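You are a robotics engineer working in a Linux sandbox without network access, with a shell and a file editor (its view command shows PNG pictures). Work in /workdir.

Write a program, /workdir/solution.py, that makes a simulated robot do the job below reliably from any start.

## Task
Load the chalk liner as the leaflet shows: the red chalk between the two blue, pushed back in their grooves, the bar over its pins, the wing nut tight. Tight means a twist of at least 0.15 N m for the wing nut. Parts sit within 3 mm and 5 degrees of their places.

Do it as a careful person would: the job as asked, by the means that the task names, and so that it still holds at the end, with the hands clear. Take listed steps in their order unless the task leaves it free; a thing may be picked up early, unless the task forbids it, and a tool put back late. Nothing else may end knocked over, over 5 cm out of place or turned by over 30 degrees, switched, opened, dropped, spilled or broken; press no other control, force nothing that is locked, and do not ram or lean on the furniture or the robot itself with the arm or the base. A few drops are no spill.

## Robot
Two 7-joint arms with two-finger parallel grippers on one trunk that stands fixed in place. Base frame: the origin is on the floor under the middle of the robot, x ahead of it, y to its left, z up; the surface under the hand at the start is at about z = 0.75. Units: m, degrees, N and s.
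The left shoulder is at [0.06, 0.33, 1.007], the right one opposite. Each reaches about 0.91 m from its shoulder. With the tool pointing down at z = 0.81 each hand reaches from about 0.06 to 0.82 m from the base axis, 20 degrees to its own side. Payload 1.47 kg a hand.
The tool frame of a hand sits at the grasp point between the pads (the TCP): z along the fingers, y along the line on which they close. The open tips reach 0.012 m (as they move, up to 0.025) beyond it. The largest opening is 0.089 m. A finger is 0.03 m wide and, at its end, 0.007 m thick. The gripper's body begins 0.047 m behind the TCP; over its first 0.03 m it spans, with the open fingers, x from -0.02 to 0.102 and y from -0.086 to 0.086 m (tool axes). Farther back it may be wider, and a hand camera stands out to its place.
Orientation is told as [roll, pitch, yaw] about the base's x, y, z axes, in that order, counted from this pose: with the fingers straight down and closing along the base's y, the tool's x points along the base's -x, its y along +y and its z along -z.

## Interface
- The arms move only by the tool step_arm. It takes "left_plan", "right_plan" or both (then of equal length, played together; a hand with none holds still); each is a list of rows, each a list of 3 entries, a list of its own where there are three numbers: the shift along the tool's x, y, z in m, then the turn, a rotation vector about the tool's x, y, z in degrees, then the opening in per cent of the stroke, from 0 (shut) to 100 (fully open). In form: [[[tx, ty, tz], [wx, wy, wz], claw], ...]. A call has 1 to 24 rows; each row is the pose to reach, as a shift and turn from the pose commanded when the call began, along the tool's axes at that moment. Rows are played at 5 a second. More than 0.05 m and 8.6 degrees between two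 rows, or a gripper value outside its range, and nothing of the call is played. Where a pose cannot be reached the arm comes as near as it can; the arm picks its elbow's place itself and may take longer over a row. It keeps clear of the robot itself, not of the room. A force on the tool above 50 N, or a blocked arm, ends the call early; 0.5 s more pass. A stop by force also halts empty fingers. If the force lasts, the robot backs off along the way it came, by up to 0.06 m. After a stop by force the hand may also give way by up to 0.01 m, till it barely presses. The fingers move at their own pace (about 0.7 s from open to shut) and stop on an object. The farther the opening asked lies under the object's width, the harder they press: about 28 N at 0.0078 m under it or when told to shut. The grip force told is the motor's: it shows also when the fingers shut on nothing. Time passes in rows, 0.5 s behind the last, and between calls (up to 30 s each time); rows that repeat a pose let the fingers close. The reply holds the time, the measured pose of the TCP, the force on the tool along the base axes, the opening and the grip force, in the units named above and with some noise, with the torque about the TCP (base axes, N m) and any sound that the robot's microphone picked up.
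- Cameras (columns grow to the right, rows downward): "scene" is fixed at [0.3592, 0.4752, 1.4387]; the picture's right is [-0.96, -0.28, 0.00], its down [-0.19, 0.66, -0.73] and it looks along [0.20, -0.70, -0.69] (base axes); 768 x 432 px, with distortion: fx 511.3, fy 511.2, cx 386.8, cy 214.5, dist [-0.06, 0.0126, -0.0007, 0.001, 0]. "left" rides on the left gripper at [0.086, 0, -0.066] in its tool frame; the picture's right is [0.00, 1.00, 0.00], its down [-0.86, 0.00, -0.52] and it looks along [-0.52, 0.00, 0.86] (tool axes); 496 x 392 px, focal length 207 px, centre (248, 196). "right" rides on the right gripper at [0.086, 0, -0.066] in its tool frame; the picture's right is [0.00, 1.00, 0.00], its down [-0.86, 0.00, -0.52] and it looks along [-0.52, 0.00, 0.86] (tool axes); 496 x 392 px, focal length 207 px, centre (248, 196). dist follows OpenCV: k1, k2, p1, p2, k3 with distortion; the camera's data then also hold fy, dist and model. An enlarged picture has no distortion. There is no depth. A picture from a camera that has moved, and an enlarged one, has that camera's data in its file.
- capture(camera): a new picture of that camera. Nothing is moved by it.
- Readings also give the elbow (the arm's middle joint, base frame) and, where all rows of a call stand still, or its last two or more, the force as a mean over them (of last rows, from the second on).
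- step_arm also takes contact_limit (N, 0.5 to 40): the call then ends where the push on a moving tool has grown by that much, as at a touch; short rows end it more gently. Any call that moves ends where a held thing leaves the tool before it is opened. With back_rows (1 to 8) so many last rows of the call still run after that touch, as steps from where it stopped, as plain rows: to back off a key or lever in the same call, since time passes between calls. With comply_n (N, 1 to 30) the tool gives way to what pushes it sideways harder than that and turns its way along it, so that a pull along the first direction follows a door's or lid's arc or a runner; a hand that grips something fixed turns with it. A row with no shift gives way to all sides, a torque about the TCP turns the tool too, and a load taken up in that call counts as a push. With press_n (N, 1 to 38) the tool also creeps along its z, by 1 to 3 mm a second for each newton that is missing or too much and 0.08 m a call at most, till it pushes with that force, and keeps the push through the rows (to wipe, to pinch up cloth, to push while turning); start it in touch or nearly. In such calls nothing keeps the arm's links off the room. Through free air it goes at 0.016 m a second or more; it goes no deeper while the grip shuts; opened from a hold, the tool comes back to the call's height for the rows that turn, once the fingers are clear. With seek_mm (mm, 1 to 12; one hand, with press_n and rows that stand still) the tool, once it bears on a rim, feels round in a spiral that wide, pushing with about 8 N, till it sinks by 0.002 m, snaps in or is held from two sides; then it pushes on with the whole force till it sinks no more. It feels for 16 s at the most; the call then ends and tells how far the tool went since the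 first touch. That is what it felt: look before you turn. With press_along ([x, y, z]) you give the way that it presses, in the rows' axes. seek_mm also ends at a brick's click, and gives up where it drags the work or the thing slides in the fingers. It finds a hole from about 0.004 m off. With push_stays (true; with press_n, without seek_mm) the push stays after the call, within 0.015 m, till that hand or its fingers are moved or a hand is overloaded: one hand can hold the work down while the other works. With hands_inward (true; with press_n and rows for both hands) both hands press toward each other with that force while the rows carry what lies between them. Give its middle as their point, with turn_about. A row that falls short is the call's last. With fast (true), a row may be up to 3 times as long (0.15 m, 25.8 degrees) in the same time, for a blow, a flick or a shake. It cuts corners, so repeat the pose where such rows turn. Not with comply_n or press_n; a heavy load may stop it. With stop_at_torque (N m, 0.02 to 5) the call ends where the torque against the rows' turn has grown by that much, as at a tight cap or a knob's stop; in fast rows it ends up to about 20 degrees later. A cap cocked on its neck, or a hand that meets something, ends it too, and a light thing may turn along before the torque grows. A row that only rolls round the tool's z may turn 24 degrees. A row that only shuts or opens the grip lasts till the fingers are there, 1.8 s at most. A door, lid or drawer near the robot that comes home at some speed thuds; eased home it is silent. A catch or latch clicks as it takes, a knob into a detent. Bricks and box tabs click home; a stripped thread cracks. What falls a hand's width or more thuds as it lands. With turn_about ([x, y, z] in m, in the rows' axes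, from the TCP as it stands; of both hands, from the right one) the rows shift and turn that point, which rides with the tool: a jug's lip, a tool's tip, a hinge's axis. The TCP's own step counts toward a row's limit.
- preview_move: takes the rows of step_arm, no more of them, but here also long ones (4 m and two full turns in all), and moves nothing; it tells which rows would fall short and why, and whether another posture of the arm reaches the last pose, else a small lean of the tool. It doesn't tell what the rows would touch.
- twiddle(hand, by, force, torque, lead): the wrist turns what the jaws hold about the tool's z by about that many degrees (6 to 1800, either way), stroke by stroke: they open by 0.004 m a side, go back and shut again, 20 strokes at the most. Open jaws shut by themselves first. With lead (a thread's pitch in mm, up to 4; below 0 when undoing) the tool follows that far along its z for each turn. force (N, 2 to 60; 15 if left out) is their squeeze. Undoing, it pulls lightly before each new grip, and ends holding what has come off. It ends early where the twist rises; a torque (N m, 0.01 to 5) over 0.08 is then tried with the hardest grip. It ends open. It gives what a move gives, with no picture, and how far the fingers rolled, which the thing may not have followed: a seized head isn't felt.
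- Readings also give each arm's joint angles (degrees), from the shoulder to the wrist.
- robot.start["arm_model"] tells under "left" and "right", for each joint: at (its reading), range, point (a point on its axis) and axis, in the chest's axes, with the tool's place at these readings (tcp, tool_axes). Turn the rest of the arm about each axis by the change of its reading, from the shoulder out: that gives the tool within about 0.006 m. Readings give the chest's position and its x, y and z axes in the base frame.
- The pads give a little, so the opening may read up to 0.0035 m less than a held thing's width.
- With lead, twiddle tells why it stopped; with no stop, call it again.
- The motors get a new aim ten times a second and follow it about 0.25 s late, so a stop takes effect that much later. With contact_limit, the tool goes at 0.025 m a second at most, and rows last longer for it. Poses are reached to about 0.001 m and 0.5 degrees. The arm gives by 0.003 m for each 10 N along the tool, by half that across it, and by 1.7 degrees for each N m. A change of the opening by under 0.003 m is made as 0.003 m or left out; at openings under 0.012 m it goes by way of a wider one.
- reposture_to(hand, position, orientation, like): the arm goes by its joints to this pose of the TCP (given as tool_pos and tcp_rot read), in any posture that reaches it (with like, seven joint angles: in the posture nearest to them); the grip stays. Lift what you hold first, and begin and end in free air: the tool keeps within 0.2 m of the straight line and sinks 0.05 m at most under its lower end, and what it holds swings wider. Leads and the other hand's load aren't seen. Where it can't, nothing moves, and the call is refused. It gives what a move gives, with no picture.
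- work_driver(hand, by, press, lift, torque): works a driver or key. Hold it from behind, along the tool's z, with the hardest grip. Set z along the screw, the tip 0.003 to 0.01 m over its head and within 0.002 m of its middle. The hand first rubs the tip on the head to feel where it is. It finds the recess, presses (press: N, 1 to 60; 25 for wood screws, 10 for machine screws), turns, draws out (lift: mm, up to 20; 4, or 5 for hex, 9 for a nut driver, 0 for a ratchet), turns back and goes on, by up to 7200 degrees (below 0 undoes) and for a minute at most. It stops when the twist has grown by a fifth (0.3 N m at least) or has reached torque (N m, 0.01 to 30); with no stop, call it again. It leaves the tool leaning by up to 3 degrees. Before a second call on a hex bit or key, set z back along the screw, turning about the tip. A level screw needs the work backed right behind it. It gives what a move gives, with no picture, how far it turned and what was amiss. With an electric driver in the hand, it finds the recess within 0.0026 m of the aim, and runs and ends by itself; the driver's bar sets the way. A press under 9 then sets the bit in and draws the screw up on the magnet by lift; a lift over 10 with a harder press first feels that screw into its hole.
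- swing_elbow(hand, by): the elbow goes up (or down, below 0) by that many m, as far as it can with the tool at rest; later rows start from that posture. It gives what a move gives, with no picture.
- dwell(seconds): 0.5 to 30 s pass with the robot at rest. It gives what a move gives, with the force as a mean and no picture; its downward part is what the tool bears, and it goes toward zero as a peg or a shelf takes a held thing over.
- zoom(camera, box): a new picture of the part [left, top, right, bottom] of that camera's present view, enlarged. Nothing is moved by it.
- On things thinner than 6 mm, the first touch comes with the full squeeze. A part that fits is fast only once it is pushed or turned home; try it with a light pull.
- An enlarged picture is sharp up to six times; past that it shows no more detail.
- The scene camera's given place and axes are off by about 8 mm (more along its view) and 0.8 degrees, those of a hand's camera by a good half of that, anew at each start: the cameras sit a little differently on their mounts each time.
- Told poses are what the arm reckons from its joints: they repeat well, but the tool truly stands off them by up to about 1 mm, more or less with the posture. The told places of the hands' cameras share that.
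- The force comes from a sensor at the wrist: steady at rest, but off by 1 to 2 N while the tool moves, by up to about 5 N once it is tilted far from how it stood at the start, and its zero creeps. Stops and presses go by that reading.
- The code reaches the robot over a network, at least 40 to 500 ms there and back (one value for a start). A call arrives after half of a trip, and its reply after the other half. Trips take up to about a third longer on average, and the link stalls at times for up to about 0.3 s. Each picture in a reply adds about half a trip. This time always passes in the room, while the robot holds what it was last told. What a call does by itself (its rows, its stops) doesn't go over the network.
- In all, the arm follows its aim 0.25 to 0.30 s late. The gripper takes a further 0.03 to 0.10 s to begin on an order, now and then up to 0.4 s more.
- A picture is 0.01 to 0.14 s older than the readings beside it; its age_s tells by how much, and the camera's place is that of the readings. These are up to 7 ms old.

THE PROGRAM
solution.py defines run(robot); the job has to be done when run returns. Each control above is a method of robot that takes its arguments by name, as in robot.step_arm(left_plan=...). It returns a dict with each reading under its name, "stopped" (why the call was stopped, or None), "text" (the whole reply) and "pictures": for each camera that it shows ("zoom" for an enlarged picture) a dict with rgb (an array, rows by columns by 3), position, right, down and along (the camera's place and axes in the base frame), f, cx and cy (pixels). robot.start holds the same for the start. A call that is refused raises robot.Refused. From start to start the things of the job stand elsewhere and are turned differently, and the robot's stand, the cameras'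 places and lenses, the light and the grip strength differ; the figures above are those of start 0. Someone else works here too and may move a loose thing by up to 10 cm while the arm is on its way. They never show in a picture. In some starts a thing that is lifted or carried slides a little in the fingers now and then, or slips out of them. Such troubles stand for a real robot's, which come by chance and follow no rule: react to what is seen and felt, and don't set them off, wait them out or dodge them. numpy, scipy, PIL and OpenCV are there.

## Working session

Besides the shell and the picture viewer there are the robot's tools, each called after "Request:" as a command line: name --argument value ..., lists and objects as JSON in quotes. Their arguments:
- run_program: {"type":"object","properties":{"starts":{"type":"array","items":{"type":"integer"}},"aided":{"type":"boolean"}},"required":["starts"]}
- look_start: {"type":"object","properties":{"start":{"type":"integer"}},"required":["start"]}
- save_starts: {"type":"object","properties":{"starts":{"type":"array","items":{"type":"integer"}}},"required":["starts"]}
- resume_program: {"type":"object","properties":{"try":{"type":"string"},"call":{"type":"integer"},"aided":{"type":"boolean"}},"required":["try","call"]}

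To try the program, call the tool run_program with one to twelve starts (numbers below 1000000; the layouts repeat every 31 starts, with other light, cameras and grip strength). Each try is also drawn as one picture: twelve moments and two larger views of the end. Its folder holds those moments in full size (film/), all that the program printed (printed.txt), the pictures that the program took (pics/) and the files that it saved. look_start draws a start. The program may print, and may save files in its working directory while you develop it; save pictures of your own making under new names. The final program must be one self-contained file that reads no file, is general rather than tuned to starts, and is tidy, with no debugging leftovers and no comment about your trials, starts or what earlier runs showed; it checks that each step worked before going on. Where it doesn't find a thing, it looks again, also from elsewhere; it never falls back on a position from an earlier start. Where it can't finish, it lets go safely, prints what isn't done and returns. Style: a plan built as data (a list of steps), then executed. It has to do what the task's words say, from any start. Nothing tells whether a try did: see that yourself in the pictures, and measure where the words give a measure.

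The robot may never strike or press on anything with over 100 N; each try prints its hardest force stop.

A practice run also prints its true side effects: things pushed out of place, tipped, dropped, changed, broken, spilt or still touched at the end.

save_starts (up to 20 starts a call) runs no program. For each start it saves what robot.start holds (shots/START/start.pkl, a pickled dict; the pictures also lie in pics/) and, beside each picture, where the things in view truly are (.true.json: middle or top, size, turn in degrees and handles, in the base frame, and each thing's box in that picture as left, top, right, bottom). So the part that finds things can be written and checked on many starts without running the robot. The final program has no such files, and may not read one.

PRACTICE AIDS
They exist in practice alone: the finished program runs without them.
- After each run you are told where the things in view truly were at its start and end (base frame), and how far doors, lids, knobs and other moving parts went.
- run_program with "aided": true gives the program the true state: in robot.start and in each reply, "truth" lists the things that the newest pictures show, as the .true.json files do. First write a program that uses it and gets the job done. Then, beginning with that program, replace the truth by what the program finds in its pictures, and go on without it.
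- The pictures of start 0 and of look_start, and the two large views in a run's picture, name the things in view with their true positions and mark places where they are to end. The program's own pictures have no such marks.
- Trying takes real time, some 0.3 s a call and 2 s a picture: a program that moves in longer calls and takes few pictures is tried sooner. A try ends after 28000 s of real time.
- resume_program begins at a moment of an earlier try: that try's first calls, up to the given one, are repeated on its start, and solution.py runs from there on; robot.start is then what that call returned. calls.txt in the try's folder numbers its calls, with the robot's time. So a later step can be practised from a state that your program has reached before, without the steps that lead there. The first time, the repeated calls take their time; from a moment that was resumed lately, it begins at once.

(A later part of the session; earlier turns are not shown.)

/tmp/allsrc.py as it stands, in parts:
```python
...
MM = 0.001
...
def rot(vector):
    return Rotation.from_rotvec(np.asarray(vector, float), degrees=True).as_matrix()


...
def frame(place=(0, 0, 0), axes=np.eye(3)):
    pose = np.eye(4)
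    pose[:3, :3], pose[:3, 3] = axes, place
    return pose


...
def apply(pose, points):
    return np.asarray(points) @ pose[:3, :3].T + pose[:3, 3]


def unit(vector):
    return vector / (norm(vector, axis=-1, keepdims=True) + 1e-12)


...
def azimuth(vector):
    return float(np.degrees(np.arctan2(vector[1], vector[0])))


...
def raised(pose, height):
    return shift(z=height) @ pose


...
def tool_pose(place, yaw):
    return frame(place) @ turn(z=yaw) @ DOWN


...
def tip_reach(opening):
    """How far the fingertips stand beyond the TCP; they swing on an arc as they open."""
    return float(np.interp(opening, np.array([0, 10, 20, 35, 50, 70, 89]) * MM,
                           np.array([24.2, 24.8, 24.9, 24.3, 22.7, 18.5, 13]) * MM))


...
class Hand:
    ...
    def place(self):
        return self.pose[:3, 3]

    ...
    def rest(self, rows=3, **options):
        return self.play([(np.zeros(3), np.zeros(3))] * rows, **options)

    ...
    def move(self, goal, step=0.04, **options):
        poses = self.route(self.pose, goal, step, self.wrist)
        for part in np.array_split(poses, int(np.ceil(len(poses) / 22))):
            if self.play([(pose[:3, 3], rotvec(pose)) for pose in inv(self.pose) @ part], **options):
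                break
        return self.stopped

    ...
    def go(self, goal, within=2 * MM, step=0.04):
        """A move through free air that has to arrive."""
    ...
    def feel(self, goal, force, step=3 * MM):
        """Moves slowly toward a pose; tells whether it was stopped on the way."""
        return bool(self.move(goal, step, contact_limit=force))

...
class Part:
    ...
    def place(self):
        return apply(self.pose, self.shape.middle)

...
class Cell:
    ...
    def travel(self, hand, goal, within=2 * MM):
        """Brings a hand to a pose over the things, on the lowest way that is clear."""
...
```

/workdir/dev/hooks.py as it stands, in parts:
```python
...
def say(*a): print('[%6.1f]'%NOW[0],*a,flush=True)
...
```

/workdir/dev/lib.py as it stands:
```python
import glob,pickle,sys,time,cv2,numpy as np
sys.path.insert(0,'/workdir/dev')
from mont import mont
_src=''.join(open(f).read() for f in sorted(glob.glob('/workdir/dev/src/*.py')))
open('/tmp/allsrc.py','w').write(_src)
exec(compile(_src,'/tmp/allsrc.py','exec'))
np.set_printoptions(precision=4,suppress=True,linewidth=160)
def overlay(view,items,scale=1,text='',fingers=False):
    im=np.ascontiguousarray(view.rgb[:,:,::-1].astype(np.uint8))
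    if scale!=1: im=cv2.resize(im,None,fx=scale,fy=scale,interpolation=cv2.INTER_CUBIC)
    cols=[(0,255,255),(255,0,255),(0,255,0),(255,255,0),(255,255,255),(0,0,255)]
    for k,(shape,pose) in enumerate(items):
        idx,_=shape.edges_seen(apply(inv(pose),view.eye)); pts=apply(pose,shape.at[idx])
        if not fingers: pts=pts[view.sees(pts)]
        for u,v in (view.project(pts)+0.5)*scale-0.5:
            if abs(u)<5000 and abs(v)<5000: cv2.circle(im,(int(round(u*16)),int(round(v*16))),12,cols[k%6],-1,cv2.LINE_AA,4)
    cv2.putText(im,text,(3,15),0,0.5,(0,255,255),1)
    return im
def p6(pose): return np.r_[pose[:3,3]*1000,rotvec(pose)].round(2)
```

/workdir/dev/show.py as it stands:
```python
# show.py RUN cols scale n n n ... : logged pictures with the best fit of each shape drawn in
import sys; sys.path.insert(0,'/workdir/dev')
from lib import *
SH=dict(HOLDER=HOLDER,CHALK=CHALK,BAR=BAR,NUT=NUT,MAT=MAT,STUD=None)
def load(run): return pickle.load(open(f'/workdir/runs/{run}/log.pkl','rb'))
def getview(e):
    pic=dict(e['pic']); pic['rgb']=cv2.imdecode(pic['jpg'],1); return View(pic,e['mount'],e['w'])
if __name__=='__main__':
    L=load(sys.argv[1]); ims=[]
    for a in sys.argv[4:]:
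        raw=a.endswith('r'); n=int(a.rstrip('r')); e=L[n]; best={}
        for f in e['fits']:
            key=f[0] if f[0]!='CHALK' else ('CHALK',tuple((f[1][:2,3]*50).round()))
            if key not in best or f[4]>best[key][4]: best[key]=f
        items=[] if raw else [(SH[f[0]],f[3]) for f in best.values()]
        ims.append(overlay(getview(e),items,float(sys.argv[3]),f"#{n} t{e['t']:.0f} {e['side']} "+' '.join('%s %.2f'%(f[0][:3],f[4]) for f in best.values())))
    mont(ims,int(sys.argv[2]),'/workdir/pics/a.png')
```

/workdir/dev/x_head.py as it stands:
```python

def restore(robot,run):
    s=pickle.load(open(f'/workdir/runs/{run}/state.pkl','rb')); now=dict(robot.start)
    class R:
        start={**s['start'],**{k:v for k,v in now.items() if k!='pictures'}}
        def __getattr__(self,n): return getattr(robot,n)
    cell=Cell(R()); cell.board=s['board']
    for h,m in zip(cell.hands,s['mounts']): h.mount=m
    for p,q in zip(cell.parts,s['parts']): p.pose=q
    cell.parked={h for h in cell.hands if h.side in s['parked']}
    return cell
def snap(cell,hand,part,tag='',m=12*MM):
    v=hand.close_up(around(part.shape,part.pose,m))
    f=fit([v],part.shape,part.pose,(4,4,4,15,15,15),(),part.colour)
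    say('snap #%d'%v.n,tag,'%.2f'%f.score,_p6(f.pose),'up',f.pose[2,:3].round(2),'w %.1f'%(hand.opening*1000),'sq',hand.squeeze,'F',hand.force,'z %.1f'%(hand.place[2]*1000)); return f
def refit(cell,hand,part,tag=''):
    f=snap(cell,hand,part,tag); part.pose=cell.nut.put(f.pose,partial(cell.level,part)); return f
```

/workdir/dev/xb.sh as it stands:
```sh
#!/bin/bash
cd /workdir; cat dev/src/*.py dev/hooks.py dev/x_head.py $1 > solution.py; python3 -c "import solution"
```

Request:
resume_program --try "021_start27" --call 47 --aided true

```text
start 27: the program ran to its end; ended at 181 s after 31 calls; force stops 0; side effects: none; picture: runs/024_start27/film.png
truly, at the start (base frame, m): blue chalk middle [0.576, -0.235, 0.775], turned -90.0 degrees; red chalk middle [0.531, -0.235, 0.775], turned -90.0 degrees; blue chalk middle [0.621, -0.235, 0.775], turned -90.0 degrees; clamp bar middle [0.57, 0.17, 0.774], turned 180.0 degrees; wing nut middle [0.658, 0.177, 0.768], turned -70.0 degrees; liner holder middle [0.575, -0.008, 0.781], turned 180.0 degrees; liner parts board middle [0.595, -0.03, 0.764], turned -90.0 degrees
truly, at the end (base frame, m): blue chalk middle [0.576, -0.235, 0.775], turned -90.0 degrees; red chalk middle [0.531, -0.235, 0.775], turned -90.0 degrees; blue chalk middle [0.621, -0.235, 0.775], turned -90.0 degrees; clamp bar middle [0.57, 0.17, 0.774], turned 180.0 degrees; wing nut middle [0.684, 0.183, 0.771], turned -89.0 degrees; index card middle [0.66, 0.37, 0.751], turned -87.0 degrees; liner parts board middle [0.595, -0.03, 0.764], turned -90.0 degrees; liner holder middle [0.575, -0.008, 0.781], turned 180.0 degrees; rubber stamp middle [0.76, 0.38, 0.789], turned -85.0 degrees; liner leaflet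 middle [0.817, -0.034, 0.883], turned -90.0 degrees; ink pad middle [0.9, 0.38, 0.758], turned -90.0 degrees; stationery drawer middle [0.364, 0.05, 0.637], slid to 0.0 (shut 0.0, open 0.27); manila folder cover middle [0.726, -0.52, 0.759], turned to -0.0 degrees (shut 0.0, open 182.0); white-clipped folder cover middle [0.739, -0.508, 0.766], turned to -0.0 degrees (shut 0.0, open 182.0); navy folder cover middle [0.727, -0.548, 0.754], turned to -0.0 degrees (shut 0.0, open 182.0); navy folder middle [0.732, -0.535, 0.752], turned -97.0 degrees
truly, parts that move: manila folder cover turns from 0 (shut) to 182 (open) degrees: -0 at the start, -0 to -0 on the way, -0 at the end; stationery drawer slides from 0 (shut) to 270 (open) mm: 0 at the start, 0 to 0 on the way, 0 at the end; white-clipped folder cover turns from 0 (shut) to 182 (open) degrees: -0 at the start, -0 to -0 on the way, -0 at the end; navy folder cover turns from 0 (shut) to 182 (open) degrees: -0 at the start, -0 to -0 on the way, -0 at the end
[ 156.6] STOP left stopped in row 6 (left hand): the force on the tool changed by as much as was asked; the commanded pose now li at [648.6 194.  787.3] F [0.  0.  0.7] M [-0.05 -0.01  0.  ]
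[ 157.7] snap #0 poked 0.71 665.9 178.9 769.3 87.5 -42.1 -65.8 up [-0.29  0.96  0.  ] w 59.6 sq 0.0 F [-0.19  0.12  0.41] z 787.4
[ 159.0] snap #1 rolled 0.72 666.9 179.1 768.4 87.7 -42.6 -65.8 up [-0.29  0.96 -0.01] w 59.6 sq 0.0 F [-0.6  0.3 -0.1] z 820.0
[ 164.3] snap #2 down 0.70 667.4 179.4 767.6 88.6 -42.9 -65.0 up [-0.29  0.96 -0.02] w 46.8 sq 0.2 F [0.  0.2 0. ] z 786.9
[ 166.9] snap #3 w42 0.69 667.2 179.3 767.8 87.7 -43.5 -65.0 up [-0.27  0.96 -0.01] w 41.6 sq 0.0 F [0.08 0.27 0.04] z 786.9
[ 170.0] snap #4 w38.5 0.70 666.9 179.4 767.8 86.9 -42.4 -65.2 up [-0.28  0.96  0.  ] w 38.9 sq 0.1 F [0.11 0.24 0.04] z 786.9
[ 173.0] snap #5 w35 0.69 667.0 179.4 767.8 87.4 -43.1 -65.1 up [-0.28  0.96 -0.01] w 34.7 sq 0.0 F [0.07 0.19 0.11] z 787.0
[ 176.3] snap #6 w31.5 0.23 668.0 174.5 770.3 77.4 -49.9 -73.7 up [-0.23  0.97  0.1 ] w 32.0 sq 0.7 F [ 0.27 -1.14  2.67] z 787.9
[ 178.9] snap #7 w27.5 0.16 671.3 176.4 772.7 79.9 -51.1 -59.6 up [-0.1   0.99  0.01] w 28.1 sq 0.4 F [-0.14  0.61  1.06] z 786.8
[ 180.8] snap #8 up 0.11 673.1 179.1 773.7 84.0 -58.5 -58.4 up [-0.08  0.99 -0.11] w 28.1 sq 0.1 F [-0.1  0.2  0.1] z 801.8
```

```bash
cd /workdir; python3 dev/show.py 024_start27 3 1.1 2r 4r 5r 6r 7r 8r
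```

```text
(no output)
```

View /workdir/pics/a.png

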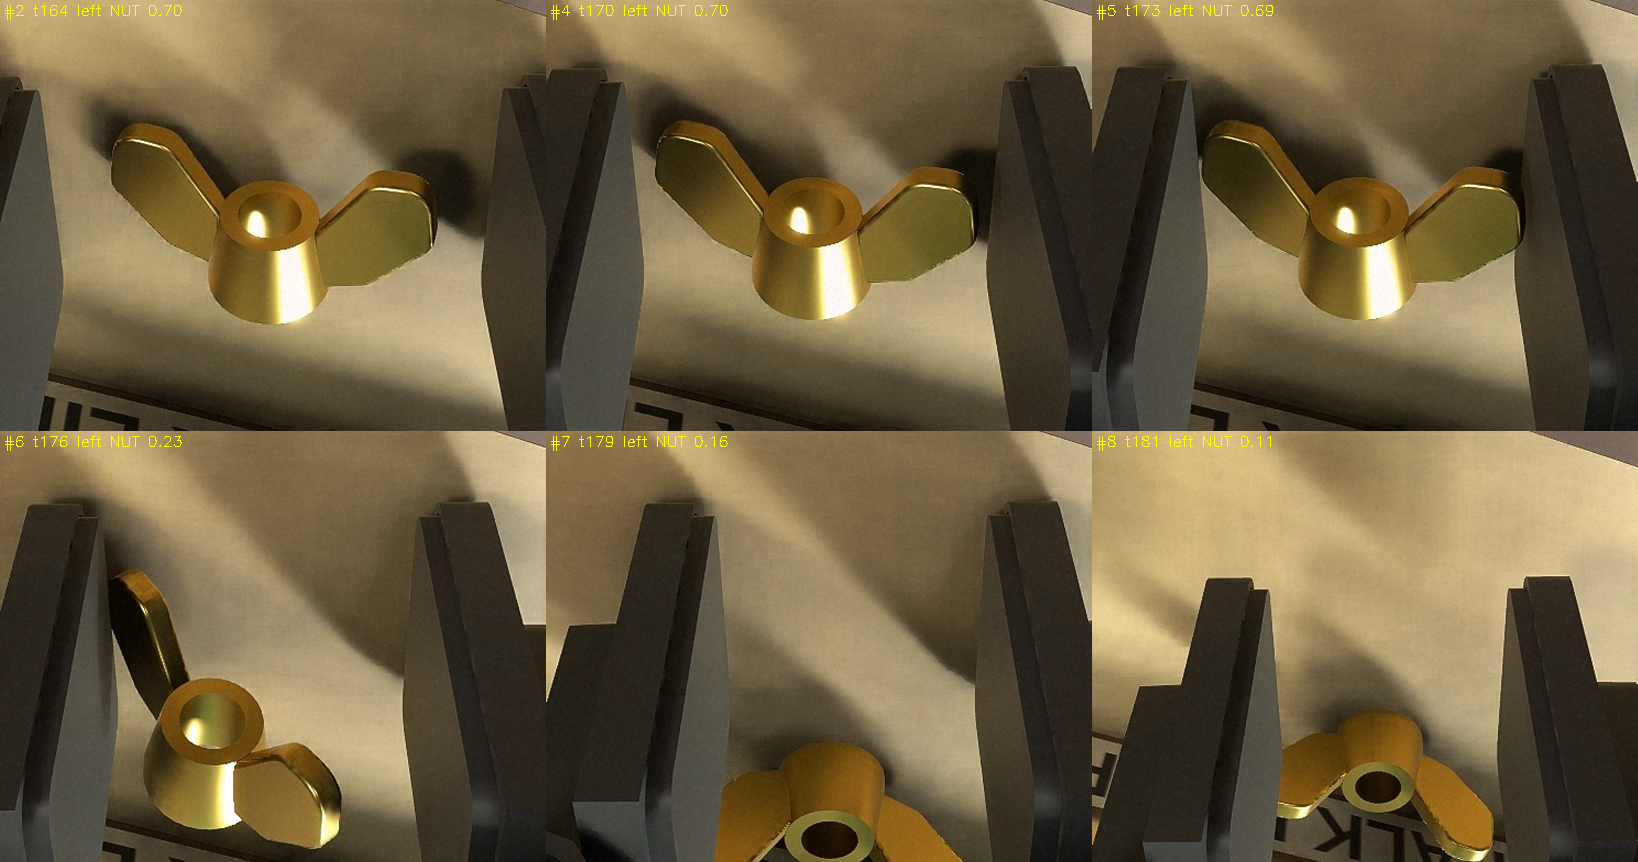

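```bash
cd /workdir; cat > dev/x4.py <<'E'

def _run(robot):
    cell=restore(robot,'021_start27'); h=cell.left; nut=cell.nut
    nut.pose=frame((0.6658,0.1804,0.7684),rot((78.3,-54,-54)))
    h.asked=0
    def poke(side,top,yawoff=0):
        line=unit(nut.pose[:3,0]*(1,1,0))*side; yaw=azimuth(line)-90+yawoff
        yaw=min((yaw,yaw+180),key=lambda a:tool_pose((0,0,0),a)[0,0])
        w=apply(nut.pose,(0,0,0.011))+line*(0.011+(0.0153 if yawoff else 0.007)); w[2]=0.762+top+tip_reach(0)
        t=tool_pose(w,yaw)
        cell.travel(h,raised(t,0.02)); h.go(raised(t,0.008),0.7*MM,step=0.004); h.feel(t,2,1*MM); h.rest(2)
        say('tip height %.1f'%((h.place[2]-tip_reach(0)-0.762)*1000)); snap(cell,h,nut,'pressed')
        h.move(raised(t,0.004),1*MM); h.go(raised(t,0.03)); h.rest(5); refit(cell,h,nut,'after')
    up=lambda: np.sign(nut.pose[2,0])
    poke(1,0.0062); poke(1,0.005); poke(1,0.004)
    for top in (0.0092,0.0077): poke(up(),top)
    poke(-1,0.0035); poke(up(),0.0077,90)
    robot.dwell(seconds=20); refit(cell,h,nut,'later')
E
dev/xb.sh dev/x4.py
```

```text
(no output)
```

Request:
resume_program --try "021_start27" --call 47 --aided true

```text
start 27: the program ran to its end; ended at 276 s after 86 calls; force stops 0; side effects: none; picture: runs/025_start27/film.png
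truly, at the start (base frame, m): blue chalk middle [0.576, -0.235, 0.775], turned -90.0 degrees; red chalk middle [0.531, -0.235, 0.775], turned -90.0 degrees; blue chalk middle [0.621, -0.235, 0.775], turned -90.0 degrees; clamp bar middle [0.57, 0.17, 0.774], turned 180.0 degrees; wing nut middle [0.658, 0.177, 0.768], turned -70.0 degrees; liner holder middle [0.575, -0.008, 0.781], turned 180.0 degrees; liner parts board middle [0.595, -0.03, 0.764], turned -90.0 degrees
truly, at the end (base frame, m): clamp bar middle [0.57, 0.17, 0.774], turned 180.0 degrees; wing nut middle [0.658, 0.175, 0.768], turned -70.0 degrees; liner parts board middle [0.595, -0.03, 0.764], turned -90.0 degrees; liner holder middle [0.575, -0.008, 0.781], turned 180.0 degrees; index card middle [0.66, 0.37, 0.751], turned -87.0 degrees; liner leaflet middle [0.817, -0.034, 0.883], turned -90.0 degrees; rubber stamp middle [0.76, 0.38, 0.789], turned -85.0 degrees; ink pad middle [0.9, 0.38, 0.758], turned -90.0 degrees; pay envelope middle [1.018, 0.052, 0.804], turned 2.0 degrees; stationery drawer middle [0.364, 0.05, 0.637], slid to 0.0 (shut 0.0, open 0.27); card box middle [1.018, 0.05, 0.792], turned -87.0 degrees; manila folder cover middle [0.726, -0.52, 0.759], turned to -0.0 degrees (shut 0.0, open 182.0); white-clipped folder cover middle [0.739, -0.508, 0.766], turned to -0.0 degrees (shut 0.0, open 182.0); navy folder cover middle [0.727, -0.548, 0.754], turned to -0.0 degrees (shut 0.0, open 182.0); navy folder middle [0.732, -0.535, 0.752], turned -97.0 degrees; white-clipped folder middle [0.745, -0.495, 0.763], turned -98.0 degrees
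truly, parts that move: manila folder cover turns from 0 (shut) to 182 (open) degrees: -0 at the start, -0 to -0 on the way, -0 at the end; stationery drawer slides from 0 (shut) to 270 (open) mm: 0 at the start, 0 to 0 on the way, 0 at the end; white-clipped folder cover turns from 0 (shut) to 182 (open) degrees: -0 at the start, -0 to -0 on the way, -0 at the end; navy folder cover turns from 0 (shut) to 182 (open) degrees: -0 at the start, -0 to -0 on the way, -0 at the end
[ 158.3] tip height 6.6
[ 158.3] snap #0 pressed 0.66 667.4 179.7 766.7 85.8 -40.0 -65.6 up [-0.29  0.96  0.04] w 0.0 sq 22.1 F [-0.07  0.26  0.13] z 792.8
[ 162.8] snap #1 after 0.71 666.7 179.3 767.7 87.0 -42.0 -65.6 up [-0.29  0.96  0.01] w 0.0 sq 22.1 F [-0.03  0.29  0.06] z 821.8
[ 172.2] tip height 4.3
[ 172.2] snap #2 pressed 0.69 668.2 180.4 765.7 86.5 -40.5 -65.4 up [-0.29  0.96  0.02] w 0.0 sq 22.8 F [-0.02  0.3   0.03] z 790.5
[ 177.0] snap #3 after 0.70 666.6 179.3 767.8 87.2 -41.7 -65.7 up [-0.29  0.96  0.01] w 0.0 sq 23.1 F [ 0.01  0.37 -0.06] z 821.1
[ 186.4] tip height 3.8
[ 186.4] snap #4 pressed 0.70 668.6 180.7 765.1 87.0 -40.7 -65.3 up [-0.29  0.96  0.02] w 0.0 sq 22.4 F [0.14 0.32 0.46] z 790.0
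[ 191.1] snap #5 after 0.69 668.1 179.4 765.8 85.2 -44.8 -65.3 up [-0.25  0.97  0.01] w 0.0 sq 22.7 F [-0.12  0.34  0.07] z 820.6
[ 200.8] tip height 9.3
[ 200.8] snap #6 pressed 0.71 667.5 179.9 767.6 81.6 -50.3 -58.6 up [-0.11  0.99 -0.01] w 0.0 sq 23.2 F [-0.03  0.35  0.12] z 795.5
[ 205.6] snap #7 after 0.73 667.1 179.1 768.0 87.6 -42.7 -65.7 up [-0.29  0.96 -0.01] w 0.0 sq 22.4 F [-0.02  0.27  0.09] z 825.9
[ 215.0] tip height 7.4
[ 215.0] snap #8 pressed 0.70 665.4 181.9 768.2 65.0 -61.4 -45.2 up [0.26 0.96 0.06] w 0.0 sq 22.4 F [-0.05  0.29  0.12] z 793.6
[ 219.9] snap #9 after 0.54 666.9 183.3 765.7 75.1 -54.0 -44.9 up [0.12 0.99 0.01] w 0.0 sq 23.0 F [0.02 0.2  0.11] z 824.8
[ 227.6] STOP left stopped in row 9 (left hand): the force on the tool changed by as much as was asked; the commanded pose now li at [648.5 194.4 790. ] F [-0.3  0.5  0.5] M [-0.04  0.01  0.  ]
[ 228.8] tip height 3.8
[ 228.8] snap #10 pressed 0.74 666.3 181.7 767.8 68.8 -63.0 -42.9 up [ 0.26  0.97 -0.01] w 0.0 sq 22.8 F [-0.21  0.31  0.38] z 790.0
[ 233.4] snap #11 after 0.63 666.0 182.3 767.8 69.1 -61.8 -42.7 up [0.25 0.97 0.  ] w 0.0 sq 22.9 F [0.04 0.29 0.03] z 819.9
[ 249.8] tip height 7.2
[ 249.8] snap #12 pressed 0.78 666.6 178.1 767.9 86.5 -44.4 -65.7 up [-0.27  0.96 -0.  ] w 0.0 sq 22.9 F [-0.06  0.07  0.21] z 793.4
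[ 254.8] snap #13 after 0.78 666.7 178.5 768.2 87.5 -44.6 -66.0 up [-0.28  0.96 -0.02] w 0.0 sq 22.6 F [-0.12  0.11  0.06] z 824.6
[ 254.8] snap #14 later 0.78 666.7 178.6 768.2 87.5 -44.3 -66.0 up [-0.28  0.96 -0.01] w 0.0 sq 22.6 F [-0.12  0.11  0.06] z 824.6
```

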